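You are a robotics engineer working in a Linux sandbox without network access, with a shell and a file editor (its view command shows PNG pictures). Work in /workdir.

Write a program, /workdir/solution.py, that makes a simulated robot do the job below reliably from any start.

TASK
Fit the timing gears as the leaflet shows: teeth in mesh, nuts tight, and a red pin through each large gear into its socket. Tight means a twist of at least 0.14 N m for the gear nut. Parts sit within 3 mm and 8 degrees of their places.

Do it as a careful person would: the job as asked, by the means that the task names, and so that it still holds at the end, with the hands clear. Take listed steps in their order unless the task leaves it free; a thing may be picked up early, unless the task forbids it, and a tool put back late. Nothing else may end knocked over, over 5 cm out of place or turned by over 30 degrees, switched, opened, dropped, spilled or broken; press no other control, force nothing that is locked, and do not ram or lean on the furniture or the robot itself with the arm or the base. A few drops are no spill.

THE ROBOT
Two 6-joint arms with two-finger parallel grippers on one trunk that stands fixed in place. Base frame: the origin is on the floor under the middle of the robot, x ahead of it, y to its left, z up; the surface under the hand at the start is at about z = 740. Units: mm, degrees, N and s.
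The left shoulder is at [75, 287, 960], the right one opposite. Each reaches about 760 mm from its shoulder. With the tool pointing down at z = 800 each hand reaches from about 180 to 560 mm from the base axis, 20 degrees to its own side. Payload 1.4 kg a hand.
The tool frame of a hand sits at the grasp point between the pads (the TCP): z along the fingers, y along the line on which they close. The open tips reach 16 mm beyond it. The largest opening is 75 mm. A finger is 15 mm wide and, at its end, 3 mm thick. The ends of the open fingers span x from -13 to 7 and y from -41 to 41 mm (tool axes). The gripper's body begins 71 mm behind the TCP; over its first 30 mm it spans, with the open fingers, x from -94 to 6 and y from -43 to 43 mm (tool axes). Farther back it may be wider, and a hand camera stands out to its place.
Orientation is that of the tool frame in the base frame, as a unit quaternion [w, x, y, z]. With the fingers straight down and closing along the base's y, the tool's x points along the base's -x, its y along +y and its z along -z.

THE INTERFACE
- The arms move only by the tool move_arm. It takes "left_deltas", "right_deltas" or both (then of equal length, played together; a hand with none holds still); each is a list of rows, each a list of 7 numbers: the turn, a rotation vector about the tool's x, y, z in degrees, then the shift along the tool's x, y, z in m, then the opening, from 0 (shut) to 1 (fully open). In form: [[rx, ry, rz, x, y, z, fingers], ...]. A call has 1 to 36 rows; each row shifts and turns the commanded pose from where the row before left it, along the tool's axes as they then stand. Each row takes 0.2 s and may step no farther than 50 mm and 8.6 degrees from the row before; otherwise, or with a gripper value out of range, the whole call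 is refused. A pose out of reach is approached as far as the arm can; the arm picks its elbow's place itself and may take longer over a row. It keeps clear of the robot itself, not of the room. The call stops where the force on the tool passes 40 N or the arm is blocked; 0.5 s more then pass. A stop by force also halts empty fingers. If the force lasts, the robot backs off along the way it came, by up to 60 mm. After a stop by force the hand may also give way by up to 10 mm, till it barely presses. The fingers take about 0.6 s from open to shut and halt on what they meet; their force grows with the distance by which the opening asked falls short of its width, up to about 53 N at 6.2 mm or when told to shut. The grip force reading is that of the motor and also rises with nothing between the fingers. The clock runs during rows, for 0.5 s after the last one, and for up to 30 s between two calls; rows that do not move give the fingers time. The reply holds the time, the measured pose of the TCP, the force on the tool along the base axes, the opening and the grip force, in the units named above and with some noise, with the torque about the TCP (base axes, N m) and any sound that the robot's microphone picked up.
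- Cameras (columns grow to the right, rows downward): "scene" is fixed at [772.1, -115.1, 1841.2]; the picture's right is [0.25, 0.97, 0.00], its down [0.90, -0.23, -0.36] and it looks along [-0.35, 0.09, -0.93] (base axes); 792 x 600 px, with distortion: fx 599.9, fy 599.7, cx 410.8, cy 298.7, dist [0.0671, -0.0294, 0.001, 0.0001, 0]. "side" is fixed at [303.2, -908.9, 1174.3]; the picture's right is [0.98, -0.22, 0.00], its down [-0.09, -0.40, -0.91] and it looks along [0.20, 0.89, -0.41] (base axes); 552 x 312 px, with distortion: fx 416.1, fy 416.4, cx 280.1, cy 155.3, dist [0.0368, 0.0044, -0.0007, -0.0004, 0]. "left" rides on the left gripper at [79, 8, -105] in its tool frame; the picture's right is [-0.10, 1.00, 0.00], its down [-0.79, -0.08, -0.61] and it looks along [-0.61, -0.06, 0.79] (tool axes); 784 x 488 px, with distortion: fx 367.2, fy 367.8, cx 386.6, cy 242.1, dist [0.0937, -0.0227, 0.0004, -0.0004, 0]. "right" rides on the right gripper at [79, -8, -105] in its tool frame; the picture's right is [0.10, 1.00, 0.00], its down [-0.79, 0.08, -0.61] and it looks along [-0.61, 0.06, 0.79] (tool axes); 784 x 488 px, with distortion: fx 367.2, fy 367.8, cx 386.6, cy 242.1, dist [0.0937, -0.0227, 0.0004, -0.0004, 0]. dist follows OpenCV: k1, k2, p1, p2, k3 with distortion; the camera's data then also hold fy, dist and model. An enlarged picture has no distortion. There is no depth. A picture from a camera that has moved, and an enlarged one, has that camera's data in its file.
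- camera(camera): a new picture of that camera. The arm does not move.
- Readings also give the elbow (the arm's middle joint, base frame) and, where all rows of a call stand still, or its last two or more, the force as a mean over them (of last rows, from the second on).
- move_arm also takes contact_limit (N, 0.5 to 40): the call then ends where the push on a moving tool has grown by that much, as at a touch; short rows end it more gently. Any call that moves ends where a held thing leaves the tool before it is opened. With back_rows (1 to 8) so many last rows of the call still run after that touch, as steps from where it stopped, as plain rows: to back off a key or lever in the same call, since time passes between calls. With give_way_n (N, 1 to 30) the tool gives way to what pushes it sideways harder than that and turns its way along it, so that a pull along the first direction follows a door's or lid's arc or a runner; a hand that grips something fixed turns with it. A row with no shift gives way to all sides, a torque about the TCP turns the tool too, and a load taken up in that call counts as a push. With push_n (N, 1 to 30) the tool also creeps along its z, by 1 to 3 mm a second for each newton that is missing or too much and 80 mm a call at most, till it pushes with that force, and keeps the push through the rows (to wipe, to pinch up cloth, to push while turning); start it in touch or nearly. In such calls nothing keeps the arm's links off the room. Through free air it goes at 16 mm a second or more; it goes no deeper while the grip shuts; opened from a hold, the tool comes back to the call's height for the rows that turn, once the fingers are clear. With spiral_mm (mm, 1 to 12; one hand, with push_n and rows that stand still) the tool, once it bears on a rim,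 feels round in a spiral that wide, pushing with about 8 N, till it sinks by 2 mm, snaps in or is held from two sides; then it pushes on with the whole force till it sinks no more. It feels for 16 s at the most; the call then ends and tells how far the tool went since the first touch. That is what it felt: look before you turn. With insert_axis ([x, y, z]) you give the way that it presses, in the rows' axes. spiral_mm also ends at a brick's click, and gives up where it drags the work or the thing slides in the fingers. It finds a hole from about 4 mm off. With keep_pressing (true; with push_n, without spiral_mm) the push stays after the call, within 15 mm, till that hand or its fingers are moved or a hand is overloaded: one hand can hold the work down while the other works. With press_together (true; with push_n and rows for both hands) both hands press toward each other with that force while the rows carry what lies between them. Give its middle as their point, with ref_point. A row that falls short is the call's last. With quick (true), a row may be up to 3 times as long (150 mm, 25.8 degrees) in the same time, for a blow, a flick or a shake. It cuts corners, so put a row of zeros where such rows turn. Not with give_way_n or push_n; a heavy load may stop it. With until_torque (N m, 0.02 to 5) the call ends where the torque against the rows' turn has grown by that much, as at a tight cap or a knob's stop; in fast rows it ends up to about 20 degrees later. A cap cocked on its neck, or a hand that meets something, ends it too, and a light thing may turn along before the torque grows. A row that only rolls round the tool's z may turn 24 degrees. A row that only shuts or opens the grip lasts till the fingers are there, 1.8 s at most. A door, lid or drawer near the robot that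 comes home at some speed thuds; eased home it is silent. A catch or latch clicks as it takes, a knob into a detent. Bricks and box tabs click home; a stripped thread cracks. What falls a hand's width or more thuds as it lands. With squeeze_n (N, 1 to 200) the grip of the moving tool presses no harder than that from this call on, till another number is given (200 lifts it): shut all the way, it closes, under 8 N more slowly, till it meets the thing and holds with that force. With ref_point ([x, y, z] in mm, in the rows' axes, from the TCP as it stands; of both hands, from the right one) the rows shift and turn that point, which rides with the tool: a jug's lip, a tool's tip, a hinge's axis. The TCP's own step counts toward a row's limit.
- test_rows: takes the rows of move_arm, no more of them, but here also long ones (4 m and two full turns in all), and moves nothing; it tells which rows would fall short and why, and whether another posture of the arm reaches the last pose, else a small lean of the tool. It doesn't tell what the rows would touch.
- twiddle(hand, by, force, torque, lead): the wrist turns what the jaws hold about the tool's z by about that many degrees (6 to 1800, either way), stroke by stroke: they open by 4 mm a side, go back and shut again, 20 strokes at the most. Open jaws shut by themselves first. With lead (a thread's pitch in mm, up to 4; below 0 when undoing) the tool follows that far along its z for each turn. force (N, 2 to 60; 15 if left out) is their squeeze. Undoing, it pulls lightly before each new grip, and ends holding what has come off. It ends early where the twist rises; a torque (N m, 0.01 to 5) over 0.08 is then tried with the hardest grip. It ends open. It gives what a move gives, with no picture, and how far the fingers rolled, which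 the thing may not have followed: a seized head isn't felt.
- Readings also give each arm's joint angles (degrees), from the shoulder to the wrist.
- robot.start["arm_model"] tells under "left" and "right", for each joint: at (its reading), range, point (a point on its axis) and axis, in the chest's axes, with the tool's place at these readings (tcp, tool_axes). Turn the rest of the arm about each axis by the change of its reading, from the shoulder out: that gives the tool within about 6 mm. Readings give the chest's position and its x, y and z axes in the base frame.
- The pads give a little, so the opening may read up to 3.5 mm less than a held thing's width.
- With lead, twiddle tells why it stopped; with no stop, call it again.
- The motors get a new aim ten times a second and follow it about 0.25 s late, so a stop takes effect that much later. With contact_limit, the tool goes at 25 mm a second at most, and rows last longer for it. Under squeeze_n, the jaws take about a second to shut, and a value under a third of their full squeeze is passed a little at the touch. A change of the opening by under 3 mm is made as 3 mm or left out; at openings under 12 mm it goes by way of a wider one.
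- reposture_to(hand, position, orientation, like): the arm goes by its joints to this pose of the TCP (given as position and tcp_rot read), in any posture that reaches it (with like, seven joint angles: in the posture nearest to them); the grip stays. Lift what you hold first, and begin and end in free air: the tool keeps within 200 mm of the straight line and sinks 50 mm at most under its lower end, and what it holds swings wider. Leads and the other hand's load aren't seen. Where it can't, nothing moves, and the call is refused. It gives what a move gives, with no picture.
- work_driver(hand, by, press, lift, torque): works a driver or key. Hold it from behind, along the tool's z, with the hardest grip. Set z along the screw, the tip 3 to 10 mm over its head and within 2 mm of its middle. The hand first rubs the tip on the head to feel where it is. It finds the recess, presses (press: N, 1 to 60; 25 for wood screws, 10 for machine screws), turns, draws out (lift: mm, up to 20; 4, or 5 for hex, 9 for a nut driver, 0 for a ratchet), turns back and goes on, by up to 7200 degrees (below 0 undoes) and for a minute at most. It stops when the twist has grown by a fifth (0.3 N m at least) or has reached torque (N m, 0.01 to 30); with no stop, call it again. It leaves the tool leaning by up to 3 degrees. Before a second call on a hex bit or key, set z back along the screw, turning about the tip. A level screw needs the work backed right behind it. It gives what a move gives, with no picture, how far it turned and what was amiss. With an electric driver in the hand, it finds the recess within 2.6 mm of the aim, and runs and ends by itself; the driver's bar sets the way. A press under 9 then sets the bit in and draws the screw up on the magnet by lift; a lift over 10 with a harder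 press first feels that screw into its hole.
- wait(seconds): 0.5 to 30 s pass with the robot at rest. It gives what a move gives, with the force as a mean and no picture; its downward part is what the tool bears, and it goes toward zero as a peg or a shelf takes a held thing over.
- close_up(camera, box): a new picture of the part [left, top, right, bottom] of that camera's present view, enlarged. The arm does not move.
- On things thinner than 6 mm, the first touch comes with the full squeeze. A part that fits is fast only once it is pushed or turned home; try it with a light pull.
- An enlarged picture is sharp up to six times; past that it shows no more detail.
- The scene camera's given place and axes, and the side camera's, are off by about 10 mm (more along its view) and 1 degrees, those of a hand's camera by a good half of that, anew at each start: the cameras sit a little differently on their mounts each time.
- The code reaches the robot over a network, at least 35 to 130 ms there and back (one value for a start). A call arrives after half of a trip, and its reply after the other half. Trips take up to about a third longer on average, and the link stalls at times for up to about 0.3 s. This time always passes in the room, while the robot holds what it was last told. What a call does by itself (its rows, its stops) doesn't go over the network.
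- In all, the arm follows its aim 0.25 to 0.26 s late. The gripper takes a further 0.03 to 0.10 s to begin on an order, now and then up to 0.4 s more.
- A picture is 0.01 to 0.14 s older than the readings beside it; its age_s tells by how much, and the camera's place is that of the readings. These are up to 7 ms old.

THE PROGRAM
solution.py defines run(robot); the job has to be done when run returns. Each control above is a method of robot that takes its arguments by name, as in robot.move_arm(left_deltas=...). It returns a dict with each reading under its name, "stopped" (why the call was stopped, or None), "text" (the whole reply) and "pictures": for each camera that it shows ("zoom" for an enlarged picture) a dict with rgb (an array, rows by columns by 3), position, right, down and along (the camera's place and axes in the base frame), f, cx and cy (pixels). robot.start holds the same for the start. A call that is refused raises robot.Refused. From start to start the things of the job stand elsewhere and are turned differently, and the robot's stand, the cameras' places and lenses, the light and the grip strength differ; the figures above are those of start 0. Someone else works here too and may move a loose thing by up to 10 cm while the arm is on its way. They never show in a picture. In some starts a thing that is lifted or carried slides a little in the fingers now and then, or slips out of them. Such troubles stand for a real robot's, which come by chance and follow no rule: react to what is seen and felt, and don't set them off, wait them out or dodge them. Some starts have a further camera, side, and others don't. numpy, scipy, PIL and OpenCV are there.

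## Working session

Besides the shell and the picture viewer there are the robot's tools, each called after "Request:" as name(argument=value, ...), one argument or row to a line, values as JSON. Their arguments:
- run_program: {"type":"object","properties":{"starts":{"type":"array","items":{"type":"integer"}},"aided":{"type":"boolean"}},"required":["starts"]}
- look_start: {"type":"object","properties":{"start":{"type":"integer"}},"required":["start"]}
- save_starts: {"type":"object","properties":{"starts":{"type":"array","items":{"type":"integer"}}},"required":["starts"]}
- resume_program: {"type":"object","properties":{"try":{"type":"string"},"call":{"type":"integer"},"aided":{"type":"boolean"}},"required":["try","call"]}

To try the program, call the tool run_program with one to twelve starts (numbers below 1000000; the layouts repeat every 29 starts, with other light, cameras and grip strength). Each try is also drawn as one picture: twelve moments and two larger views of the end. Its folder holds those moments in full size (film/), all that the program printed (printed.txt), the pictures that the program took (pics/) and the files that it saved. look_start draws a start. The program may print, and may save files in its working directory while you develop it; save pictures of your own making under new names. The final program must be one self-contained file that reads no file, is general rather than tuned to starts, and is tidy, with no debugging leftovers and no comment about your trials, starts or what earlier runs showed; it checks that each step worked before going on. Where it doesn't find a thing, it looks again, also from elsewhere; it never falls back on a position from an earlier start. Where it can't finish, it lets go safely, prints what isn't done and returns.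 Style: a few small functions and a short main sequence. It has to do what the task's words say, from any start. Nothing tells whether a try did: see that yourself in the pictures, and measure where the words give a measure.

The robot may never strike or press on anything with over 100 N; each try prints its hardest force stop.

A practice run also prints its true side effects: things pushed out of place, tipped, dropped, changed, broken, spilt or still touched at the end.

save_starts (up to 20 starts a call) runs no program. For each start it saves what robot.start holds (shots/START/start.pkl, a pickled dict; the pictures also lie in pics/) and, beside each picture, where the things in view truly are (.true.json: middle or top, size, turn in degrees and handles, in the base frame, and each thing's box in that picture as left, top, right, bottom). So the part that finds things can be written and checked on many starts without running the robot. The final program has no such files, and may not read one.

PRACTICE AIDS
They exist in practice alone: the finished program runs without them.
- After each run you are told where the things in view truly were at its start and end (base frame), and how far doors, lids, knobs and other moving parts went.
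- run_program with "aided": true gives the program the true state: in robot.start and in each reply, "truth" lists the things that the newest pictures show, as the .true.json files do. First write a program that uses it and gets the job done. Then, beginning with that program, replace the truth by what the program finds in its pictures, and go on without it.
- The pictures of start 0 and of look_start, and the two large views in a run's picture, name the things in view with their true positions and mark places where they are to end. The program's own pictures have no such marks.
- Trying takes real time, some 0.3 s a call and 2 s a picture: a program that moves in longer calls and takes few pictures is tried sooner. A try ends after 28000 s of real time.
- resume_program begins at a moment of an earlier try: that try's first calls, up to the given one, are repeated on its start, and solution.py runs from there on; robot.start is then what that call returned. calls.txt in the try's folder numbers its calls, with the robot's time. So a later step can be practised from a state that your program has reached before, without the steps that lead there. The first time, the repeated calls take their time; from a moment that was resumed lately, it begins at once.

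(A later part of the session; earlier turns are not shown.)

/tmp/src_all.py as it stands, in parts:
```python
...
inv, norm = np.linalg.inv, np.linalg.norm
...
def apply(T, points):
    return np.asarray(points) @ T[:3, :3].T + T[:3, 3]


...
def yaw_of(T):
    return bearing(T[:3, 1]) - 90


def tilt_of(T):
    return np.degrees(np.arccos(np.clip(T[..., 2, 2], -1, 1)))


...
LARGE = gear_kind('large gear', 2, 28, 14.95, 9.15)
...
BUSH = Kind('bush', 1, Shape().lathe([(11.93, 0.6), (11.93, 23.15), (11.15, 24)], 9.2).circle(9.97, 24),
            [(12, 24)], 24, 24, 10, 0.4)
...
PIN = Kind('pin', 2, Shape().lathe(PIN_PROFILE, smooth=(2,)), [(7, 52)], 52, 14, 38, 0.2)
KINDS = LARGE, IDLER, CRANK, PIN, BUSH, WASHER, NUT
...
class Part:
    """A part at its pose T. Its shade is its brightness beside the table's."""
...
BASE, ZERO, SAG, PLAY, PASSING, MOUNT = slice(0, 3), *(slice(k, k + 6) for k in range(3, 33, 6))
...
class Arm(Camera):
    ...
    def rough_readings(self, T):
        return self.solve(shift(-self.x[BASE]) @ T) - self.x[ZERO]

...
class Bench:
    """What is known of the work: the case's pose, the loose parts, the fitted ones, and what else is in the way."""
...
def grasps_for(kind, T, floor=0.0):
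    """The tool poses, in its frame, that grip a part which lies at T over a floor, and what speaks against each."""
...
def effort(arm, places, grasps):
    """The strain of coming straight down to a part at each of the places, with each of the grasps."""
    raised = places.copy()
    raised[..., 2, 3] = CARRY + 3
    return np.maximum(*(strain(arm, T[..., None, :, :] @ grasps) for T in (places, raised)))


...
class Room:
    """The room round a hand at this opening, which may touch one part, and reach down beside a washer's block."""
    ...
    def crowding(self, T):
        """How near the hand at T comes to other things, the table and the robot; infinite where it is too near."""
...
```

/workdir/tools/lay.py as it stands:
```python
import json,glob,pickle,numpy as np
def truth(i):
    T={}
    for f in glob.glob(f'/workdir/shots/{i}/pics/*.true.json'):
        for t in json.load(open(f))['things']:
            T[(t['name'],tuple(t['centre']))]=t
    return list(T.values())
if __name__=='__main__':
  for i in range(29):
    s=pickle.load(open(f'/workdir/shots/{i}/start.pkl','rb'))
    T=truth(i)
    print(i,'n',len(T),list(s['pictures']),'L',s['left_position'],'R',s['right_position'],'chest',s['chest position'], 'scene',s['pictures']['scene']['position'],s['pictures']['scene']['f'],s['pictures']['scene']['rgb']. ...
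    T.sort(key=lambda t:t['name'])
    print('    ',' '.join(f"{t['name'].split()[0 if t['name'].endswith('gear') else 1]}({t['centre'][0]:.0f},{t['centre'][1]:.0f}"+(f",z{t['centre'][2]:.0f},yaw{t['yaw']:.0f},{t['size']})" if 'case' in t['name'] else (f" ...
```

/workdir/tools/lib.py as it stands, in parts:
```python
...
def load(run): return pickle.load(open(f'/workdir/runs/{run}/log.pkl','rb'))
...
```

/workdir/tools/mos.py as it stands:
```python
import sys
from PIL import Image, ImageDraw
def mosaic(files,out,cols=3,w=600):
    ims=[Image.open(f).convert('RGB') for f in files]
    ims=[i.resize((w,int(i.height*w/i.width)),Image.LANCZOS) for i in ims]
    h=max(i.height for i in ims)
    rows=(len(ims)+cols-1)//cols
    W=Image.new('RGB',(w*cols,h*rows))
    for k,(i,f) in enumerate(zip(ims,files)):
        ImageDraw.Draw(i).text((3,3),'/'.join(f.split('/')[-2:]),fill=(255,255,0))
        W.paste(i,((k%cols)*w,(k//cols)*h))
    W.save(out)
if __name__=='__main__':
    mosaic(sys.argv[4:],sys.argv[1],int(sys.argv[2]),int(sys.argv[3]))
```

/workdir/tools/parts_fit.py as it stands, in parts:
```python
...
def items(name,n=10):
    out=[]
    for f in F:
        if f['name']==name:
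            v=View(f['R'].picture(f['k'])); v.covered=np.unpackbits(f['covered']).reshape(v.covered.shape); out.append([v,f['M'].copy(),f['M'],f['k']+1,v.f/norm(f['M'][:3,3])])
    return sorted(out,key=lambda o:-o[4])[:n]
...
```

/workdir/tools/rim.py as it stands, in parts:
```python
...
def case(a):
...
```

```bash
cd /workdir/tools && sed -n 96,128p ../runs/026_start4/log.txt | cut -c1-200; python3 - <<'E'
from lib import *
for run,ns,a in (('026_start4',range(118,136),'left'),('026_start20',range(180,194),'left'),('026_start7',range(878,892),'right')):
    S,L=load(run)
    for n in ns:
        name,_,k,r,_=L[n-1]
        if name=='move_arm': print(n,len(k[a+'_deltas']),r[a+'_position'],r[a+'_joint angles'],np.array(k[a+'_deltas'][0])[:6]*[1,1,1,1e3,1e3,1e3])
print(S['arm_model']['left'])
E
```

```text
[120 t153]  > drive_home  left (601.7 65.4 17.6 y65.1 t0.0)
[121 t156]   press 6.0 n1 at (25.5 72.4 16.9 y66.2 t1.5) F [0.9, 0.4, 2.4]
[122 t156]   held 0.90 moved [-0.17 -0.02 -0.03  0.01 -1.71  0.  ]
[123 t156]   case left 0.73 innov [ 0.14 -0.28 -0.03]
[123 t156]   height_seen off [0.01 0.12] z 17.8 tilt [-0.37  0.14] yaw -0.2
[123 t156]  > leave  left cam 
[126 t160]   !! left hand out of reach, approached as far as the arm can: row 6 (row 6: the arm is stretched; short by 19.0 mm and 1.0 degrees)
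[126 t160]   > sits  left large gear@(601.8 65.6 17.8 y65.0 t0.4)  1.50
[127 t160]    case left 0.11 innov [0. 0. 0.]
[128 t160]    poor fit 0.12 (601.7 65.4 17.6 y65.0 t0.0)
[128 t160]    TROUBLE in inspect the large gear is not where it should be
[129 t161]    !! left hand out of reach, approached as far as the arm can: row 1 (row 1: the arm is stretched; short by 5.0 mm and 1.0 degrees)
[130 t163]    !! left hand out of reach, approached as far as the arm can: row 1 (row 1: the arm is stretched; short by 20.0 mm and 0.0 degrees)
[131 t163]    !! left hand out of reach, approached as far as the arm can: row 1 (row 1: the arm is stretched; short by 10.0 mm and 1.0 degrees)
[132 t164]    !! left hand out of reach, approached as far as the arm can: row 1 (row 1: the arm can't take that pose from this posture; short by 11.0 mm and 0.0 degrees)
[133 t165]    !! left hand out of reach, approached as far as the arm can: row 1 (row 1: the arm is stretched; short by 11.0 mm and 1.0 degrees)
[134 t166]    !! left hand out of reach, approached as far as the arm can: row 1 (row 1: the arm can't take that pose from this posture; short by 16.0 mm and 0.0 degrees)
[135 t166]    !! left hand out of reach, approached as far as the arm can: row 1 (row 1: the arm can't take that pose from this posture; short by 8.0 mm and 1.0 degrees)
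[135 t166]    TROUBLE in swing the arm is held up
[135 t166]  FAILED the arm is held up
[135 t166]  > free_hands 
[136 t167]   !! left hand out of reach, approached as far as the arm can: row 1 (row 1: the arm can't take that pose from this posture; short by 13.0 mm and 0.0 degrees)
[137 t168]   !! left hand out of reach, approached as far as the arm can: row 1 (row 1: the arm can't take that pose from this posture; short by 11.0 mm and 0.0 degrees)
[138 t169]   !! left hand out of reach, approached as far as the arm can: row 1 (row 1: the arm can't take that pose from this posture; short by 13.0 mm and 0.0 degrees)
[138 t169]   TROUBLE in swing the arm is held up
[138 t169]  > free_hands 
[139 t170]   !! left hand out of reach, approached as far as the arm can: row 1 (row 1: the arm can't take that pose from this posture; short by 15.0 mm and 0.0 degrees)
[140 t170]   !! left hand out of reach, approached as far as the arm can: row 1 (row 1: the arm can't take that pose from this posture; short by 17.0 mm and 0.0 degrees)
[141 t171]   !! left hand out of reach, approached as far as the arm can: row 1 (row 1: the arm can't take that pose from this posture; short by 15.0 mm and 0.0 degrees)
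[141 t171]   TROUBLE in swing the arm is held up
[141 t171]  END
118 7 [604.4, 75.8, 808.7] [22.1, 70.8, 0.0, 33.8, 49.1, 88.4, -2.1] [0.28 1.51 0.17 2.59 0.06 3.21]
121 9 [602.6, 75.4, 786.7] [22.2, 73.3, 0.0, 33.3, 48.2, 88.6, -2.0] [ 0.23  6.02  0.12 32.46 -0.24 22.76]
124 1 [601.8, 77.2, 784.7] [22.1, 77.1, 0.0, 25.8, 53.4, 88.5, -2.1] [ 0.12  0.34  0.3  -7.11  1.47 -6.48]
125 3 [605.9, 75.2, 787.0] [22.1, 76.8, 0.0, 26.3, 52.1, 88.6, -2.1] [0. 0. 0. 0. 0. 0.]
126 7 [609.3, 74.6, 813.0] [22.1, 79.1, 0.0, 15.9, 59.2, 88.5, -2.1] [ 0.08  0.56 -0.09 -3.87  1.   -1.56]
129 4 [611.0, 73.9, 820.1] [22.1, 79.1, 0.0, 14.4, 59.9, 88.5, -2.1] [ 0.02  0.98 -0.07 -3.88  2.47 -3.28]
130 1 [608.5, 74.8, 822.7] [22.0, 78.7, 0.0, 14.5, 60.7, 88.5, -2.1] [ -0.01  -0.39   0.01 -14.02   2.9  -17.76]
131 12 [607.5, 75.0, 823.1] [22.1, 78.6, 0.0, 14.6, 61.0, 88.5, -2.1] [-0.65 -0.02 -1.29 -9.44  0.14 -7.08]
132 1 [606.5, 76.9, 822.7] [22.0, 79.0, 0.0, 13.6, 61.9, 88.5, -2.2] [ -0.02  -0.43   0.01 -13.26   2.95 -15.36]
133 12 [606.5, 76.9, 822.9] [22.0, 79.0, 0.0, 13.6, 61.9, 88.5, -2.2] [-0.66 -0.05 -1.29 -9.38  0.08 -7.14]
134 2 [604.7, 78.1, 822.0] [21.9, 79.0, 0.0, 13.8, 62.3, 88.5, -2.2] [ -0.02  -0.43   0.01 -12.16   3.03 -11.05]
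135 12 [605.4, 77.8, 828.4] [22.0, 78.2, 0.0, 14.0, 62.4, 88.9, -1.5] [-0.66 -0.07 -1.29 -9.36  0.07 -7.22]
181 16 [472.5, -103.4, 789.3] [43.9, 70.2, 0.0, 38.7, 47.1, 89.3, 3.7] [-0.28  4.18  0.1  23.54  2.31 15.49]
182 4 [472.5, -104.5, 792.9] [44.0, 70.8, 0.0, 36.6, 48.9, 89.4, 3.8] [  0.53  -4.23   0.07 -25.29  -2.27 -25.41]
185 1 [473.7, -103.7, 793.3] [43.8, 72.7, 0.0, 32.7, 51.5, 89.4, 3.8] [ 0.45 -0.59  0.17 -9.45  0.54 -5.7 ]
186 3 [475.5, -106.4, 795.2] [43.9, 73.1, 0.0, 31.6, 51.6, 89.4, 3.8] [0. 0. 0. 0. 0. 0.]
187 8 [475.8, -103.4, 820.4] [43.7, 75.8, 0.0, 20.2, 61.0, 89.3, 3.7] [-0.   -0.03 -0.02 -6.88 -0.08 -7.61]
190 3 [475.5, -104.7, 826.8] [43.8, 77.9, 0.0, 14.5, 64.3, 89.3, 3.7] [ 0.12 -0.13  0.12 -5.83 -0.77 -3.62]
191 2 [474.8, -104.3, 831.4] [43.8, 76.9, 0.0, 15.4, 64.3, 89.2, 3.7] [  0.03  -0.46   0.01  -8.05  -0.07 -10.66]
192 11 [473.9, -105.0, 831.0] [43.9, 78.2, 0.0, 13.0, 65.5, 89.3, 3.7] [-0.09 -0.25  0.05 -5.91  0.61 -5.  ]
193 2 [475.3, -105.7, 842.4] [43.8, 76.9, 0.0, 13.3, 65.7, 89.2, 3.7] [ 0.03 -0.52  0.01 -7.8  -0.01 -8.29]
880 29 [600.1, -22.0, 826.3] [26.9, 70.0, 0.0, 32.8, 45.9, 88.3, -2.5] [-0.17  1.55 -0.06  5.73 -1.71  0.68]
881 4 [600.0, -22.0, 825.7] [27.0, 69.5, 0.0, 34.0, 45.1, 88.3, -2.4] [ 0.29 -1.56  0.55 -9.65 -2.93 -5.1 ]
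882 4 [599.8, -21.8, 824.7] [27.0, 69.9, 0.0, 33.3, 45.6, 88.4, -2.3] [-0.12  2.94 -0.06 17.58  0.1  11.59]
883 1 [600.7, -20.6, 826.3] [27.0, 71.8, 0.0, 29.0, 48.2, 88.3, -2.3] [  0.06  -1.09  -0.13 -12.48  -0.56  -9.2 ]
884 3 [601.6, -20.9, 827.2] [27.0, 72.1, 0.0, 28.4, 48.5, 88.4, -2.3] [0. 0. 0. 0. 0. 0.]
885 5 [596.5, -23.4, 832.5] [27.0, 77.7, 0.0, 15.1, 58.2, 88.3, -2.3] [ 0.01  0.58 -0.11 -3.   -0.07 -2.36]
888 2 [597.0, -23.2, 831.5] [27.0, 77.7, 0.0, 15.5, 57.7, 88.3, -2.3] [-0.06  1.22  0.14  0.62  0.57 -5.02]
889 1 [598.4, -22.7, 846.2] [26.9, 74.1, 0.0, 19.8, 55.9, 88.3, -2.3] [  0.02  -0.41  -0.01 -14.36   0.01 -21.73]
890 8 [595.2, -24.7, 846.8] [26.8, 75.7, 0.0, 16.0, 59.0, 87.7, -3.6] [ -1.33  -0.44  -2.49 -10.36  -2.76 -10.69]
891 10 [602.4, -23.1, 865.3] [26.6, 73.4, 0.0, 17.4, 57.2, 87.1, -4.5] [ -0.86  -0.5   -1.59 -10.44  -2.49  -9.77]
{'at': [31.28, 15.96, 0.0, 91.23, 72.11, 89.9, 31.06], 'range': [[-148.0, 173.0], [-88.0, 118.0], [0.0, 0.0], [2.0, 175.0], [-88.0, 88.0], [2.0, 178.0], [-118.0, 118.0]], 'point': [[60.0, 300.0, -40.9], [77.1, 289.6, 0.0], [77.1, 289.6, 0.0], [139.1, 251.9, 253.8], [354.3, 121.2, 238.7], [388.9, 100.2, 165.2], [355.4, 120.5, 129.4]], 'axis': [[0.0, 0.0, -1.0], [0.5192, 0.8547, 0.0], [0.0, 0.0, 0.0], [0.5192, 0.8547, 0.0], [0.5192, 0.8547, 0.0], [0.8546, -0.5191, 0.0121], [-0.0094, 0.0078, 0.9999]], 'slides': [False, False, False, False, False, False, False], 'tcp': [312.7, 119.6, -2.0], 'tool_axes': [[-1.0, 0.0037, -0.0094], [0.0038, 1.0, -0.0078], [0.0094, -0.0078, -0.9999]]}
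```

```bash
cd /workdir/tools && cat study.py; cat > st.py <<'E'
from lib import *
class R: pass
def thaw(run,k):
    r=R(); r.start=pickle.load(open(f'/workdir/runs/{run}/start.pkl','rb')); b=Bench(r); S=pickle.load(open(f'/workdir/runs/{run}/state_{k:02d}.pkl','rb'))
    parts = [Part(next(k for k in KINDS if k.name == n), None) for n, d in S['parts']]
    for p, (n, d) in zip(parts, S['parts']): p.__dict__.update(d)
    b.loose = [parts[k] for k in S['loose']]; b.fitted = {k: parts[v] for k, v in S['fitted'].items()}; b.__dict__.update(S['rest'])
    for c, d in zip((b.scene, *b.arms), S['cams']): c.__dict__.update({k: parts[v] if k == 'part' and v is not None else v for k, v in d.items()})
    return b
E
python3 - <<'E'
from st import *
for run,k,kind in (('026_start10',4,LARGE),('026_start28',1,BUSH),('026_start23',19,PIN)):
    b=thaw(run,k); p=[p for p in b.loose if p.kind is kind][0]
    print(run,p.T[:3,3],tilt_of(p.T),b.case[:3,3],len(b.places),(b.places[:,2]>60).sum())
    g,f=grasps_for(kind,p.T)
    for arm in b.arms:
        print(arm.name,arm.x[BASE],arm.x[ZERO],norm(p.T[:2,3]-arm.root[:2]-arm.x[:2]))
        e=effort(arm,p.T,g); room=Room(b,arm,kind.width+14,p)
        for i in np.argsort(e)[:8]:
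            if e[i]<np.inf: T=p.T@g[i]; print('  ',round(180-tilt_of(T)),round(yaw_of(T)),e[i].round(1),room.crowding(T),arm.rough_readings(T),apply(T,room.body)[:,2].min().round(1))
E
grep -n "plan_move\|FAILED" ../runs/026_start10/log.txt ../runs/026_start28/log.txt | cut -c1-220 | tail -22; grep -A25 "===== 19" ../runs/026_start23/log.txt | cut -c1-200
```

```text
from lib import *
from replay import Replay
exec(open('/workdir/dev/wrap.py').read().split('def freeze')[1].join(['def freeze','']).split('_attempt = attempt')[0])
class Study:
    def __init__(s,run,off=0):
        s.R=Replay(run); s.off=off; s.snaps=pickle.load(open(f'/tmp/rp_{run}/snap.pkl','rb'))
    def at(s,n,k=0):
        import copy
        rec=[r for r in s.snaps if r['n']==n][k]; b=Bench(s.R); thaw(b,copy.deepcopy(rec['S'])); cam=next(c for c in (b.scene,*b.arms) if c.name==rec['cam'])
        v=View(s.R.picture(n-1-s.off)); v.covered=np.unpackbits(rec['covered'])[:v.covered.size].reshape(v.covered.shape)
        return b,cam,v,rec
026_start10 [ 755.04 -198.86   -0.04] 0.06636637075658794 [523.92 102.02   0.  ] 435 64
left [-16.13   0.45   1.53] [-0.61 -0.01 -0.57 -1.71 -0.12  2.12] 868.9498210451271
right [-17.13   1.12   0.11] [ 0.75 -0.71 -0.01 -2.96  1.98 -0.3 ] 719.1593459985897
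   58 11 8.5 inf [ 6.51 83.83 34.56  7.42 84.53 -1.94] 0.2
   58 1 8.9 inf [ 8.71 84.35 33.43  8.2  94.87  4.54] 0.1
   57 11 11.0 inf [ 6.53 85.36 30.63 10.81 84.58 -2.  ] 3.0
   57 1 13.9 inf [ 8.67 86.01 29.25 11.73 94.76  4.64] 3.0
026_start28 [744.74 397.19   0.  ] 0.00031768411441593396 [532.84  50.49  -0.  ] 435 80
left [-30.98   2.48  -0.43] [-1.78  0.32 -2.06 -4.53 -3.08  2.88] 721.957516123504
   58 10 9.0 5.581547492031076 [-5.21 84.57 33.19 10.55 95.63 -1.29] -1.9
   58 0 10.3 5.582007691246201 [-7.4  85.6  30.99 12.02 85.3  -7.78] -1.9
right [ 5.12 -3.32 -0.22] [-0.59  0.34  0.05  0.73 -0.16  4.6 ] 976.00679561492
026_start23 [ 630.3  -367.64    6.99] 89.9950899310062 [530.62 -48.85  -0.  ] 435 61
left [9.56 8.37 0.15] [ 0.33  0.35 -0.78  1.76  0.05  2.35] 878.3113442383567
right [-2.22  7.25 -0.87] [-0.32 -0.25 -0.56  0.03  1.25  0.03] 577.403219638791
../runs/026_start10/log.txt:229:[257 t271]   TROUBLE in plan_move no hand can take the large gear to its place
../runs/026_start10/log.txt:230:[257 t271]  FAILED no hand can take the large gear to its place
../runs/026_start10/log.txt:248:[278 t276]   TROUBLE in plan_move no hand can take the large gear to its place
../runs/026_start10/log.txt:249:[278 t276]  FAILED no hand can take the large gear to its place
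../runs/026_start10/log.txt:267:[298 t276]   TROUBLE in plan_move no hand can take the large gear to its place
../runs/026_start10/log.txt:268:[298 t276]  FAILED no hand can take the large gear to its place
../runs/026_start10/log.txt:286:[318 t276]   TROUBLE in plan_move no hand can take the large gear to its place
../runs/026_start10/log.txt:287:[318 t276]  FAILED no hand can take the large gear to its place
../runs/026_start28/log.txt:43:[56 t78]   plan_move left pick (732.7 395.1 24.8 y10.0 t122.0) goal (534.8 349.5 0.0 y0.0 t0.0) tool (522.7 347.4 24.8 y10.0 t122.0) direct False
../runs/026_start28/log.txt:46:[61 t98]   TROUBLE in plan_move no hand can take the bush to its place
../runs/026_start28/log.txt:47:[61 t98]  FAILED no hand can take the bush to its place
../runs/026_start28/log.txt:68:[86 t107]   plan_move left pick (733.1 395.3 22.9 y10.0 t123.0) goal (431.0 -7.2 0.0 y-45.0 t0.0) tool (421.1 -0.3 23.0 y-35.0 t123.0) direct False
../runs/026_start28/log.txt:71:[90 t123]   TROUBLE in plan_move no hand can take the bush to its place
../runs/026_start28/log.txt:72:[90 t123]  FAILED no hand can take the bush to its place
../runs/026_start28/log.txt:93:[115 t133]   TROUBLE in plan_move no hand can take the bush to its place
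../runs/026_start28/log.txt:94:[115 t133]  FAILED no hand can take the bush to its place
../runs/026_start28/log.txt:115:[138 t133]   TROUBLE in plan_move no hand can take the bush to its place
../runs/026_start28/log.txt:116:[138 t133]  FAILED no hand can take the bush to its place
../runs/026_start28/log.txt:137:[161 t133]   TROUBLE in plan_move no hand can take the bush to its place
../runs/026_start28/log.txt:138:[161 t133]  FAILED no hand can take the bush to its place
../runs/026_start28/log.txt:159:[184 t133]   TROUBLE in plan_move no hand can take the bush to its place
../runs/026_start28/log.txt:160:[184 t133]  FAILED no hand can take the bush to its place
[1102 t1862]  ===== 19 fit_pin pump real 3139 cpu 53
[1102 t1862]  > bring  pin 
[1102 t1862]   TROUBLE in plan_move no hand can take the pin to its place
[1102 t1862]  FAILED no hand can take the pin to its place
[1102 t1862]  > free_hands 
[1104 t1872]  > search 
[1104 t1872]   > survey 
[1105 t1872]    inspect scene pin@(630.3 -367.7 7.0 y79.5 t90.0) 0.71
[1113 t1872]   survey missing [] clutter 330 places 143 shades [np.float64(1.31), np.float64(0.54)]
[1113 t1872]  > bring  pin 
[1113 t1872]   TROUBLE in plan_move no hand can take the pin to its place
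[1113 t1872]  FAILED no hand can take the pin to its place
[1113 t1872]  > free_hands 
[1113 t1872]  > search 
[1113 t1872]   > survey 
[1114 t1872]    inspect scene pin@(630.3 -367.7 7.0 y79.5 t90.0) 0.71
[1122 t1872]   survey missing [] clutter 329 places 143 shades [np.float64(1.31), np.float64(0.54)]
[1122 t1872]  > bring  pin 
[1122 t1872]   TROUBLE in plan_move no hand can take the pin to its place
[1122 t1872]  FAILED no hand can take the pin to its place
[1122 t1872]  > free_hands 
[1122 t1872]  > search 
[1122 t1872]   > survey 
[1123 t1872]    inspect scene pin@(630.3 -367.7 7.0 y79.5 t90.0) 0.71
[1131 t1872]   survey missing [] clutter 330 places 143 shades [np.float64(1.31), np.float64(0.54)]
[1131 t1872]  > bring  pin 
```

```bash
cd /workdir/tools && python3 - <<'E'
from st import *
seen=set()
for run in sorted(os.listdir('../runs'),reverse=True):
    if run[:3] not in ('026','023'): continue
    i=int(run.split('start')[1]); ks=sorted(glob.glob(f'../runs/{run}/state_*.pkl')); k=int(ks[-1][-6:-4])
    b=thaw(run,k); c=[t for t in truth(i) if 'case' in t['name']]
    if not c: continue
    err=b.case[:2,3]-(np.array(c[0]['centre'][:2])+[4.9,-1.9])
    print(run,k,'world err',err,*[(a.x[:2]-err,a.x[ZERO][1:4].round(1),np.sqrt(np.diag(a.P))[:1]) for a in b.arms])
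print()
for i in range(29):
    print(i,[(t['name'],round(min(norm(np.array(t['centre'][:2])-(60,y)) for y in (300,-300)))) for t in truth(i) if min(norm(np.array(t['centre'][:2])-(60,y)) for y in (300,-300))>660])
E
cat ../dev/cam_touch.py
```

```text
026_start7 14 world err [20.97 -2.58] (array([21.14, 10.94]), array([-0.2, -0.6,  5.2]), array([0.55])) (array([0.86, 7.54]), array([ 1.1, -2. ,  2.6]), array([1.32]))
026_start6 6 world err [13.65 -8.29] (array([ 4.46, -2.1 ]), array([-0.1, -0.4,  1.1]), array([1.33])) (array([11.77, -3.67]), array([ 0.3, -1.4,  3.6]), array([1.41]))
026_start5 19 world err [3.39 1.73] (array([7.48, 0.54]), array([ 0.3, -1.7,  3.5]), array([3.78])) (array([ 9.9, -2. ]), array([ 0.3, -0.2,  1.5]), array([0.44]))
026_start4 2 world err [-5.65 -6.04] (array([-3.04, 11.58]), array([ 0.4, -0.1, -2.1]), array([1.53])) (array([-9.23, 10.32]), array([ 0.1, -0.5, -0.7]), array([1.07]))
026_start28 1 world err [2.94 0.39] (array([-33.92,   2.09]), array([ 0.3, -2.1, -4.5]), array([4.48])) (array([ 2.18, -3.71]), array([0.3, 0. , 0.7]), array([1.62]))
026_start26 19 world err [ 8.24 -3.38] (array([ 5.83, -0.54]), array([-1. ,  0.2,  0.5]), array([0.45])) (array([-8.01,  1.74]), array([-0.7, -0.4, -1.7]), array([0.5]))
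026_start24 2 world err [-10.45  13.61] (array([4.99, 4.2 ]), array([ 0.2, -1.4,  1.6]), array([1.04])) (array([-10.56,   7.67]), array([ 0.2, -0.5, -1.5]), array([1.82]))
026_start23 19 world err [0.72 1.05] (array([8.84, 7.32]), array([ 0.4, -0.8,  1.8]), array([0.5])) (array([-2.94,  6.2 ]), array([-0.3, -0.6,  0. ]), array([0.29]))
026_start20 3 world err [ 5.26 -3.09] (array([ 3.68, -1.6 ]), array([-0.3,  0. ,  0.7]), array([0.93])) (array([ 0.91, -2.16]), array([-0.2, -0.4,  1.1]), array([0.84]))
026_start2 19 world err [ 5.95 -5.23] (array([-4.01, -2.81]), array([ 0.1, -1. ,  0.5]), array([0.73])) (array([-6.35, -1.89]), array([-1.2,  1. , -2.5]), array([0.25]))
026_start10 4 world err [-5.98  1.92] (array([-10.15,  -1.47]), array([-0. , -0.6, -1.7]), array([0.48])) (array([-11.15,  -0.81]), array([-0.7, -0. , -3. ]), array([1.95]))
023_start8 19 world err [0.67 2.73] (array([-4.92, -1.7 ]), array([ 0.1, -0.6,  0.2]), array([0.63])) (array([-6.41, -3.89]), array([-0.4, -0.3, -1.7]), array([0.23]))
023_start7 1 world err [20.94 -2.53] (array([14.82, 15.03]), array([ 2. , -1.1,  4.7]), array([1.61])) (array([-0.16,  5.09]), array([ 1.1, -0.8,  2. ]), array([1.31]))
023_start6 9 world err [13.72 -8.4 ] (array([ 2.96, -2.63]), array([ 0.1, -0.5,  0.9]), array([0.66])) (array([ 9.38, -0.37]), array([ 0.8, -1.8,  3.1]), array([0.71]))
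023_start5 3 world err [3.52 1.76] (array([ 7.42, -0.42]), array([ 0.7, -1.4,  2.7]), array([0.75])) (array([ 7.4 , -6.02]), array([ 0.9, -0.4,  1.7]), array([1.36]))
023_start4 2 world err [-5.56 -5.96] (array([-2.96, 11.07]), array([ 0.2,  0. , -2.2]), array([1.55])) (array([-8.95, 10.97]), array([-0.1, -0.4, -0.8]), array([1.19]))
023_start3 19 world err [12.98 -2.11] (array([-20.91,  -1.17]), array([-0.2, -0.8, -2.6]), array([0.62])) (array([-1.76, -3.79]), array([-0.8,  0.5, -1.8]), array([0.34]))
023_start26 4 world err [ 8.13 -3.49] (array([4.34, 0.93]), array([-0.7, -0. ,  0.2]), array([0.73])) (array([-6.18, -3.63]), array([ 0.3, -0.2, -1.8]), array([1.58]))
023_start23 3 world err [0.76 0.99] (array([7.46, 7.48]), array([ 0.5, -1. ,  1.7]), array([0.78])) (array([-7.18,  9.71]), array([ 0.1, -0.5, -0.2]), array([1.6]))
023_start20 9 world err [ 5.37 -3.12] (array([4.37, 0.52]), array([-0.7, -0.2,  0.6]), array([0.7])) (array([ 2.34, -1.8 ]), array([-0.7,  0.4,  1. ]), array([0.51]))
023_start2 6 world err [ 5.96 -5.04] (array([-4.19, -2.69]), array([ 0.1, -0.9,  0.5]), array([0.77])) (array([-7.96, -2.07]), array([-0.7, -0.3, -2.2]), array([0.51]))
023_start18 19 world err [ -4.45 -11.67] (array([-0.66,  4.06]), array([-0.4, -0.5, -0.6]), array([0.24])) (array([-9.07,  3.09]), array([-0.2, -0.1, -2.2]), array([0.69]))
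023_start1 19 world err [-13.19  -2.91] (array([ 2.74, -1.24]), array([ 0.2, -1. ,  1.1]), array([0.38])) (array([5.49, 2.78]), array([ 0.8, -1.1,  2.7]), array([0.32]))

0 []
1 [('pump gear', 718)]
2 [('pump gear', 697)]
3 []
4 [('gear nut', 718), ('gear nut', 691)]
5 []
6 []
7 [('timing pin', 675)]
8 [('gear nut', 694)]
9 [('idler gear', 660)]
10 [('pump gear', 707), ('gear nut', 675)]
11 []
12 []
13 []
14 []
15 []
16 []
17 [('idler gear', 680), ('gear nut', 689)]
18 [('pump gear', 705)]
19 [('pump gear', 689)]
20 []
21 []
22 [('gear nut', 710)]
23 []
24 [('gear nut', 670)]
25 []
26 []
27 []
28 [('idler bush', 693), ('gear nut', 668)]
def touch(b):
    arm = b.arms[1]
    for pitch in (52, 58, 62):
        for z in (16, 12, 8, 4, 0, -4) if pitch < 60 else (28, 24, 20, 16, 12, 8, 4):
            T = shift((660, -300, 0)) @ grasp_pose(z, 0, pitch)
            if z in (16, 28) and (z == 28) == (pitch > 60): hover(b, arm, T, 30)
            arm.follow(arm.line(arm.tool(), T, 4), free=z > 15 and pitch < 60 or z > 27, rest=1)
            f, body = (apply(arm.tool(), p)[:, 2].min() for p in hand_points(arm, 30))
            say('touch', pitch, z, 'fingers %.1f camera %.1f pitch %.1f' % (f, body, 180 - tilt_of(arm.tool())), arm.robot.last['right_wrist_force'], arm.robot.last['right_ft_torque'])
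STEPS = [STEPS[0], (touch,)]
```

```bash
cd /workdir && awk '/===== 6/,/FAILED/' runs/026_start6/log.txt | head -60 | cut -c1-190; echo; awk '/===== 9/,/===== 10/' runs/026_start7/log.txt | grep -v "inspect scene" | head -70 | cut -c1-190
```

```text
[371 t453]  ===== 6 fit_washer cam real 610 cpu 29
[371 t453]  > bring  washer 
[371 t453]   plan_move right pick (424.4 -173.3 26.2 y1.0 t156.2) goal (469.3 113.8 47.1 y140.3 t0.0) tool (465.8 109.7 61.8 y50.3 t156.0) direct True
[374 t469]   inspect right washer@(432.2 -176.6 11.6 y91.0 t0.1) 0.82
[374 t469]   plan_move right pick (428.8 -180.8 26.2 y51.0 t156.0) goal (469.3 113.8 47.1 y90.3 t0.0) tool (465.8 109.7 61.8 y50.3 t156.0) direct True
[376 t472]   inspect right washer@(432.0 -175.5 11.0 y91.0 t0.5) 0.81
[378 t474]   inspect right washer@(431.7 -174.2 10.4 y91.0 t0.5) 0.82
[380 t477]   grasp_part width 26.4 off [ 0.61  0.33  0.63 -0.09  0.42 -0.28]
[382 t479]   held 0.87 moved [-0.69  0.06 -0.16 -0.27 -0.34  0.12]
[384 t486]   held 0.83 moved [-0.14 -0.01  0.22  0.07 -0.05 -0.03]
[385 t486]   case right 0.77 innov [ 0.76 -2.65 -1.86]
[385 t486]  > enter  right (469.3 113.8 47.1 y90.3 t0.0) 62.00 1.00
[387 t487]   held 0.79 moved [ 0.08 -0.03 -0.18 -0.54 -3.7   0.22]
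[388 t487]   case right 0.88 innov [ 0.36 -0.87 -0.6 ]
[388 t487]   height_seen off [-0.46 -2.11] z 61.5 tilt [-1.82 -2.4 ] yaw 0.2
[393 t496]   press 0.0 n1 at (25.6 71.4 61.5 y90.1 t0.3) F [-1.2, -2.1, 2.0]
[394 t496]   held 0.72 moved [ 0.19 -0.02 -0.39 -0.32 -5.21  0.12]
[395 t496]   case right 0.50 innov [-1.85 -1.46 -3.7 ]
[395 t496]   height_seen off [-1.91 -1.93] z 59.1 tilt [-2.93 -3.98] yaw -0.0
[396 t503]   press 1.5 n27 at (6.0 50.5 45.4 y90.4 t1.5) F [0.4, 0.0, 0.4]
[397 t507]   press 0.0 n1 at (10.6 54.0 50.7 y90.0 t0.2) F [-0.1, -0.1, -0.8]
[398 t509]  press 0.0 n1 at (12.2 55.8 43.1 y90.0 t0.3) F [0.3, 0.3, -0.3]
[398 t509]  > leave  right cam washer  3.50
[401 t513]   > sits  right washer@(455.4 97.7 43.1 y90.3 t0.3)  3.50
[402 t513]    case right 0.41 innov [0. 0. 0.]
[403 t513]    poor fit 0.27 (469.3 113.8 42.1 y90.3 t0.0)
[403 t513]    TROUBLE in inspect the washer is not where it should be
[406 t518]    case right 0.89 innov [ 0.82 -0.14  0.27]
[407 t518]    poor fit 0.37 (469.3 113.8 42.1 y90.3 t0.0)
[407 t518]    TROUBLE in inspect the washer is not where it should be
[409 t520]    case right 0.88 innov [ 0.93 -0.82 -1.44]
[410 t520]    poor fit 0.31 (469.3 113.8 42.1 y90.3 t0.0)
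[410 t520]    TROUBLE in inspect the washer is not where it should be
[410 t520]   TROUBLE in leave the washer doesn't sit in its place
[410 t520]  FAILED the washer doesn't sit in its place

[401 t482]  ===== 9 fit_washer crank real 592 cpu 32
[401 t482]  > bring  washer 
[401 t482]   plan_move right pick (574.9 -334.5 25.9 y-1.6 t155.9) goal (545.3 48.3 47.1 y129.2 t0.0) tool (541.1 44.9 61.8 y39.2 t156.0) direct True
[403 t488]   inspect right washer@(577.8 -341.4 10.0 y88.4 t0.4) 0.82
[403 t488]   plan_move right pick (572.5 -341.2 24.7 y-1.6 t156.3) goal (545.3 48.3 47.1 y129.2 t0.0) tool (541.1 44.9 61.8 y39.2 t156.0) direct True
[405 t490]   inspect right washer@(578.0 -340.0 10.2 y88.4 t0.3) 0.79
[407 t491]   inspect right washer@(578.0 -339.6 9.9 y88.4 t0.3) 0.76
[412 t496]   grasp_part width 26.9 off [-1.25 -0.46 -0.01 -0.01 -0.09 -0.07]
[414 t498]   held 0.85 moved [ 0.33 -0.01  0.77 -0.03 -0.04  0.02]
[416 t504]   held 0.73 moved [-0.07  0.04  0.12 -0.1  -0.01  0.04]
[417 t504]   case right 0.83 innov [ 0.73 -0.83 -0.2 ]
[417 t504]  > enter  right (545.3 48.3 47.1 y129.2 t0.0) 62.00 1.00
[419 t505]   held 0.21 moved [ 1.04  0.11 -0.48 -0.06 -1.23  0.03]
[419 t505]   held 0.81 moved [-0.06  0.01 -0.02  0.06 -8.27 -0.02]
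[420 t505]   case right 0.85 innov [-0.   -0.19 -0.19]
[420 t505]   height_seen off [-0.29  0.57] z 61.1 tilt [-6.42 -4.77] yaw 0.1
[425 t515]   press 0.0 n1 at (-75.0 -14.5 49.8 y130.1 t0.2) F [-0.6, 0.5, 0.7]
[426 t518]  press 0.0 n1 at (-73.4 -13.2 44.3 y130.1 t0.4) F [-1.0, -0.1, -0.2]
[426 t518]  > leave  right crank washer  3.50
[429 t522]   > sits  right washer@(527.3 35.4 44.3 y129.3 t0.4)  3.50
[430 t522]    case right 0.66 innov [ 0.34 -0.15  4.58]
[431 t522]    poor fit 0.23 (545.3 48.3 42.1 y129.3 t0.0)
[431 t522]    TROUBLE in inspect the washer is not where it should be
[433 t525]    case right 0.89 innov [ 0.45  0.3  -1.16]
[434 t525]    poor fit 0.35 (545.3 48.3 42.1 y129.3 t0.0)
[434 t525]    TROUBLE in inspect the washer is not where it should be
[436 t528]    case right 0.84 innov [ 0.55 -0.78 -0.52]
[437 t528]    poor fit 0.37 (545.3 48.3 42.1 y129.3 t0.0)
[437 t528]    TROUBLE in inspect the washer is not where it should be
[437 t528]   TROUBLE in leave the washer doesn't sit in its place
[437 t528]  FAILED the washer doesn't sit in its place
[437 t528]  > free_hands 
[439 t538]  > search 
[439 t538]   > survey 
[454 t538]   survey missing [] clutter 46 places 111 shades [np.float64(1.82), np.float64(0.63)]
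[454 t538]  > bring  washer 
[454 t538]   plan_move left pick (544.3 52.5 57.6 y-80.9 t157.6) goal (545.3 48.3 47.1 y179.2 t0.0) tool (542.2 50.2 64.4 y-30.8 t164.0) direct True
[457 t548]   poor fit 0.36 (544.5 47.0 40.8 y129.1 t6.8)
[457 t548]   TROUBLE in inspect the washer is not where it should be
[457 t548]  FAILED the washer is not where it should be
[457 t548]  > free_hands 
[459 t558]  > search 
[459 t558]   > survey 
[462 t558]    poor fit 0.45 (544.5 47.0 40.8 y129.1 t6.8)
[462 t558]    TROUBLE in inspect the washer is not where it should be
[475 t558]   survey missing [] clutter 46 places 111 shades [np.float64(1.82), np.float64(0.63)]
[475 t558]  > bring  washer 
[475 t558]   plan_move right pick (500.0 3.1 16.9 y40.0 t150.0) goal (545.3 48.3 47.1 y-0.8 t0.0) tool (540.1 44.1 64.0 y39.2 t150.0) direct True
[478 t569]   inspect right washer@(505.5 8.1 -0.0 y0.0 t0.0) 0.75
[478 t569]   plan_move right pick (501.2 3.0 16.9 y50.0 t150.0) goal (545.3 48.3 47.1 y-10.8 t0.0) tool (540.1 44.1 64.0 y39.2 t150.0) direct True
[480 t571]   inspect right washer@(505.6 8.2 0.0 y0.0 t0.0) 0.75
[482 t573]   inspect right washer@(505.6 8.0 -0.0 y0.0 t0.0) 0.77
[485 t576]   grasp_part width 25.9 off [-0.53  0.09  0.2  -0.08 -0.12 -0.06]
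[487 t578]   held 0.86 moved [-1.02 -0.02  1.01  0.03  0.08 -0.02]
[489 t581]   held 0.77 moved [-0.18  0.03  0.25  0.04 -0.12 -0.02]
[490 t581]   case right 0.81 innov [ 1.24  0.51 -0.15]
[490 t581]  > enter  right (545.3 48.3 47.1 y-10.8 t0.0) 62.00 1.00
[492 t582]   held 0.75 moved [-0.13  0.04  0.14 -0.07 -0.09  0.04]
[493 t582]   case right 0.79 innov [0.02 0.14 0.4 ]
[493 t582]   height_seen off [-1.22  0.43] z 67.0 tilt [-0.01  0.04] yaw 0.2
[495 t585]   press 0.0 n1 at (-53.4 0.5 60.1 y-10.0 t0.4) F [-0.3, -0.1, 2.5]
[496 t585]   held 0.76 moved [ 0.09 -0.03 -0.13  0.    0.04 -0.  ]
[497 t585]   case right 0.78 innov [-0.47  0.62  0.46]
[497 t585]   height_seen off [1.82 0.53] z 60.5 tilt [-0.18 -0.1 ] yaw -0.1
[498 t591]   press 1.5 n27 at (-56.6 1.4 53.8 y-9.8 t0.3) F [-0.4, -0.2, -0.4]
[499 t592]   press 0.0 n1 at (-55.4 0.2 54.6 y-9.9 t0.1) F [3.3, 1.8, -0.8]
[500 t593]  press 0.0 n1 at (-55.7 -0.2 47.8 y-10.0 t0.1) F [0.8, 0.1, 0.1]
[500 t593]  > leave  right crank washer  3.50
[503 t597]   > sits  right washer@(545.2 48.1 47.8 y-10.8 t0.1)  3.50
[504 t597]    case right 0.86 innov [-0.04 -0.31 -0.99]
```

```bash
cd /workdir && awk '/===== 4/,/FAILED/' runs/026_start6/log.txt | head -70 | cut -c1-170; echo; grep -B7 "FAILED" runs/026_start7/log.txt | head -17| cut -c1-170; echo;  grep -B6 "FAILED" runs/026_start23/log.txt | head -7| cut -c1-210; echo;  grep -B6 "FAILED" runs/026_start5/log.txt | head -7| cut -c1-170; echo;  grep -B6 "FAILED" runs/026_start24/log.txt | head -7| cut -c1-170;  grep -B6 "FAILED" runs/026_start26/log.txt | head -7| cut -c1-170; grep -B6 "FAILED" runs/026_start6/log.txt | head -7| cut -c1-170
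```

```text
[221 t266]  ===== 4 fit_gear pump real 365 cpu 19
[221 t266]  > bring  large gear 
[221 t266]   plan_move right pick (313.2 -306.0 29.4 y-67.1 t179.8) goal (470.0 -30.0 17.6 y-72.6 t0.0) tool (470.0 -30.0 47.1 y127.4 t180.0) direct True
[224 t281]   inspect right large gear@(314.5 -310.5 -0.1 y94.0 t0.2) 0.85
[224 t281]   plan_move right pick (314.4 -310.6 29.4 y-66.0 t179.8) goal (470.0 -30.0 17.6 y-72.6 t0.0) tool (470.0 -30.0 47.1 y127.4 t180.0) direct True
[226 t282]   inspect right large gear@(314.2 -310.5 -0.1 y94.8 t0.1) 0.87
[228 t284]   inspect right large gear@(314.7 -310.3 -0.3 y95.5 t0.1) 0.86
[230 t288]   grasp_part width 29.1 off [-0.09 -0.1   1.03  0.31  0.16  0.06]
[232 t290]   held 0.85 moved [ 0.32  0.02 -0.26 -0.27 -0.3  -0.19]
[235 t299]   held 0.84 moved [ 0.01  0.01 -0.01 -0.02 -0.08 -0.02]
[236 t299]   case right 0.17 innov [0. 0. 0.]
[236 t299]  > enter  right (470.0 -30.0 17.6 y-72.6 t0.0) 62.00 1.50
[238 t301]   held 0.83 moved [-0.02 -0.01  0.03 -0.05 -0.11 -0.09]
[239 t301]   case right 0.26 innov [0. 0. 0.]
[239 t301]   height_seen off [0.28 0.68] z 65.5 tilt [-0.23 -0.04] yaw 0.2
[240 t303]   press 0.0 n1 at (28.5 -72.3 64.6 y-72.8 t0.7) F [0.2, 1.7, 2.4]
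[241 t303]   held 0.84 moved [-0.01 -0.15  0.29  0.03 -4.87 -3.85]
[242 t303]   case right 0.27 innov [0. 0. 0.]
[242 t303]   height_seen off [1.06 0.87] z 63.9 tilt [ 2.35 -3.57] yaw 4.2
[243 t310]   press 1.5 n27 at (26.5 -72.8 64.9 y-72.9 t0.9) F [-1.2, -0.7, -1.5]
[244 t311]   press 0.0 n1 at (26.9 -72.9 64.8 y-72.8 t1.1) F [-2.0, -1.8, -0.2]
[245 t311]   held 0.84 moved [ 0.01 -0.01  0.03 -0.02 -0.14 -0.09]
[246 t311]   case right 0.29 innov [0. 0. 0.]
[246 t311]   height_seen off [ 0.6  -0.38] z 64.8 tilt [-1.   -0.14] yaw 0.1
[248 t313]   held 0.83 moved [-0.    0.   -0.01  0.    0.02 -0.01]
[249 t313]   case right 0.30 innov [0. 0. 0.]
[249 t313]   height_seen off [-0.12 -0.93] z 66.7 tilt [-0.87  0.01] yaw 0.2
[250 t315]   press 0.0 n1 at (28.5 -71.1 64.9 y-72.6 t1.3) F [0.0, 0.3, -0.2]
[251 t315]   held 0.83 moved [-0.01 -0.    0.02  0.02 -0.25  0.  ]
[252 t315]   case right 0.25 innov [0. 0. 0.]
[252 t315]   height_seen off [1.83 1.25] z 64.7 tilt [-1.17 -0.54] yaw 0.1
[253 t322]   press 1.5 n27 at (27.4 -70.6 65.1 y-72.4 t0.8) F [-0.6, -0.3, -0.5]
[254 t323]   press 0.0 n1 at (27.7 -70.9 64.7 y-72.7 t1.0) F [-1.3, -0.1, -0.1]
[255 t323]   held 0.83 moved [ 0.   -0.   -0.    0.02 -0.04 -0.03]
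[256 t323]   case right 0.26 innov [0. 0. 0.]
[256 t323]   height_seen off [1.36 1.51] z 64.7 tilt [-1.06 -0.43] yaw 0.2
[258 t325]   held 0.83 moved [ 0.01 -0.   -0.02 -0.03  0.01 -0.02]
[259 t325]   case right 0.28 innov [0. 0. 0.]
[259 t325]   height_seen off [-0.05  1.03] z 65.4 tilt [-0.51 -0.35] yaw 0.4
[260 t327]   press 0.0 n1 at (27.2 -71.3 65.3 y-73.1 t0.7) F [-1.0, -1.2, 0.3]
[261 t327]   held 0.83 moved [-0.01  0.    0.01  0.01 -0.03 -0.  ]
[262 t327]   case right 0.29 innov [0. 0. 0.]
[262 t327]   height_seen off [0.8  1.18] z 64.8 tilt [-0.65 -0.44] yaw -0.2
[264 t337]   press 1.5 n27 at (27.7 -71.4 64.5 y-72.8 t0.9) F [0.3, 0.1, 0.3]
[265 t338]   press 0.0 n1 at (28.8 -71.4 65.4 y-72.8 t1.0) F [-0.7, -0.1, 1.0]
[266 t338]   held 0.81 moved [-0.03 -0.    0.04  0.05 -0.34 -0.09]
[267 t338]   case right 0.19 innov [0. 0. 0.]
[267 t338]   height_seen off [2.2  0.71] z 64.7 tilt [-0.87 -0.63] yaw 0.2
[267 t338]   TROUBLE in enter the large gear doesn't go in
[267 t338]  FAILED the large gear doesn't go in

[53 t75]  ===== 1 fit_bush real 92 cpu 9
[53 t75]  > bring  bush 
[53 t75]   plan_move left pick (712.7 444.3 25.5 y10.0 t140.0) goal (600.9 47.5 17.6 y-40.8 t0.0) tool (593.3 52.0 43.1 y-30.8 t140.0) direct True
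[57 t92]   inspect left bush@(724.8 451.7 -0.0 y-0.0 t0.0) 0.50
[57 t92]   plan_move left pick (716.2 450.2 25.5 y10.0 t140.0) goal (600.9 47.5 17.6 y-40.8 t0.0) tool (593.3 52.0 43.1 y-30.8 t140.0) direct True
[59 t94]   poor fit 0.43 (724.8 451.7 -0.0 y-0.0 t0.0)
[59 t94]   TROUBLE in inspect the bush is not where it should be
[59 t94]  FAILED the bush is not where it should be
--
[290 t344]  > leave  left crank 
[293 t348]   > sits  left crank gear@(545.3 48.5 17.8 y-3.2 t0.1)  1.50
[294 t348]    case left 0.78 innov [ 1.54 -0.41 -0.07]
[295 t348]    inspect left crank gear@(545.4 48.5 17.3 y-3.3 t0.4) 0.71 case:(-55.4 0.1 17.3 y-2.4 t0.4)
[297 t351]  case left 0.16 innov [0. 0. 0.]
[298 t351]  poor fit 0.13 (628.4 119.4 17.7 y67.0 t0.2)
[298 t351]  TROUBLE in inspect the large gear is not where it should be
[298 t351]  FAILED the large gear is not where it should be

[94 t128]   plan_move left pick (650.7 179.4 29.4 y13.8 t145.0) goal (557.6 22.7 17.6 y65.5 t0.0) tool (555.5 30.2 47.1 y-74.5 t145.0) direct True
[96 t129]   inspect left large gear@(658.6 182.1 -0.2 y154.0 t0.1) 0.90
[98 t131]   inspect left large gear@(657.8 182.0 -0.3 y154.0 t0.1) 0.90
[102 t136]   grasp_part width 29.1 off [-2.2  -0.36 -2.46 -0.11  0.19  0.04]
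[103 t139]   !! stopped in row 8 (left hand): the held thing left the tool; the commanded pose is now the measured one
[105 t141]   TROUBLE in bring the large gear is caught on something
[105 t141]  FAILED the large gear is caught on something

[494 t711]   plan_move right pick (675.5 -334.1 20.0 y-12.8 t145.0) goal (433.3 -48.2 55.5 y90.2 t0.0) tool (426.6 -52.1 75.5 y30.2 t145.0) direct True
[498 t728]   inspect right nut@(684.2 -341.6 -0.1 y46.0 t0.0) 0.83
[498 t728]   plan_move right pick (676.6 -339.7 19.9 y-14.0 t145.0) goal (433.3 -48.2 55.5 y90.2 t0.0) tool (426.6 -52.1 75.5 y30.2 t145.0) direct True
[500 t729]   inspect right nut@(684.4 -339.9 -0.2 y46.5 t0.0) 0.88
[502 t731]   poor fit 0.01 (684.4 -339.9 -0.2 y46.5 t0.0)
[502 t731]   TROUBLE in inspect the nut is not where it should be
[502 t731]  FAILED the nut is not where it should be

[95 t119]   plan_move left pick (664.3 236.3 29.5 y-0.2 t145.0) goal (429.8 345.7 0.0 y-180.0 t0.0) tool (423.1 349.6 29.5 y-30.0 t145.0) direct False
[97 t123]   inspect left large gear@(673.1 241.1 -0.2 y-150.1 t0.1) 0.86
[97 t123]   plan_move left pick (665.4 241.1 29.4 y-0.1 t145.0) goal (429.8 345.7 0.0 y-180.0 t0.0) tool (423.1 349.6 29.5 y-30.0 t145.0) direct False
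[99 t124]   inspect left large gear@(673.2 240.4 -0.3 y-150.3 t0.1) 0.88
[101 t126]   poor fit 0.03 (673.2 240.4 -0.3 y-150.3 t0.1)
[101 t126]   TROUBLE in inspect the large gear is not where it should be
[101 t126]  FAILED the large gear is not where it should be
[116 t148]  > bring  idler gear 
[116 t148]   plan_move left pick (486.0 412.2 30.0 y14.9 t172.0) goal (388.1 46.7 17.6 y-58.4 t0.0) tool (386.9 48.1 47.7 y-48.4 t172.0) direct True
[118 t153]   inspect left idler gear@(488.5 418.4 -0.1 y4.7 t0.1) 0.85
[118 t153]   plan_move left pick (486.8 417.9 30.0 y14.7 t172.0) goal (388.1 46.7 17.6 y-58.4 t0.0) tool (386.9 48.1 47.7 y-48.4 t172.0) direct True
[120 t154]   poor fit 0.05 (488.5 418.4 -0.1 y4.7 t0.1)
[120 t154]   TROUBLE in inspect the idler gear is not where it should be
[120 t154]  FAILED the idler gear is not where it should be
[87 t128]   inspect left large gear@(576.2 261.2 -0.3 y70.3 t0.2) 0.96
[89 t130]   inspect left large gear@(575.9 260.8 -0.4 y70.2 t0.3) 0.95
[95 t137]   grasp_part width 29.1 off [-0.16 -0.58 -0.22  0.22  0.05 -0.  ]
[97 t139]   held 0.93 moved [ 0.98  0.01  1.15 -0.5  -0.05  0.07]
[98 t141]   !! stopped in row 4 (left hand): the held thing left the tool; the commanded pose is now the measured one
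[98 t141]   TROUBLE in check_grip the large gear is not in the grip
[98 t141]  FAILED the large gear is not in the grip
```

```bash
cd /workdir && python3 tools/mos.py pics/a.png 3 520 runs/026_start6/ov/0236_1.jpg runs/026_start6/ov/0239_1.jpg runs/026_start6/ov/0262_1.jpg runs/026_start7/ov/0057_1.jpg runs/026_start7/ov/0059_1.jpg runs/026_start7/ov/0297_1.jpg runs/026_start7/ov/0298_1.jpg runs/026_start7/ov/0294_1.jpg runs/026_start4/ov/0127_1.jpg
```

```text
(no output)
```

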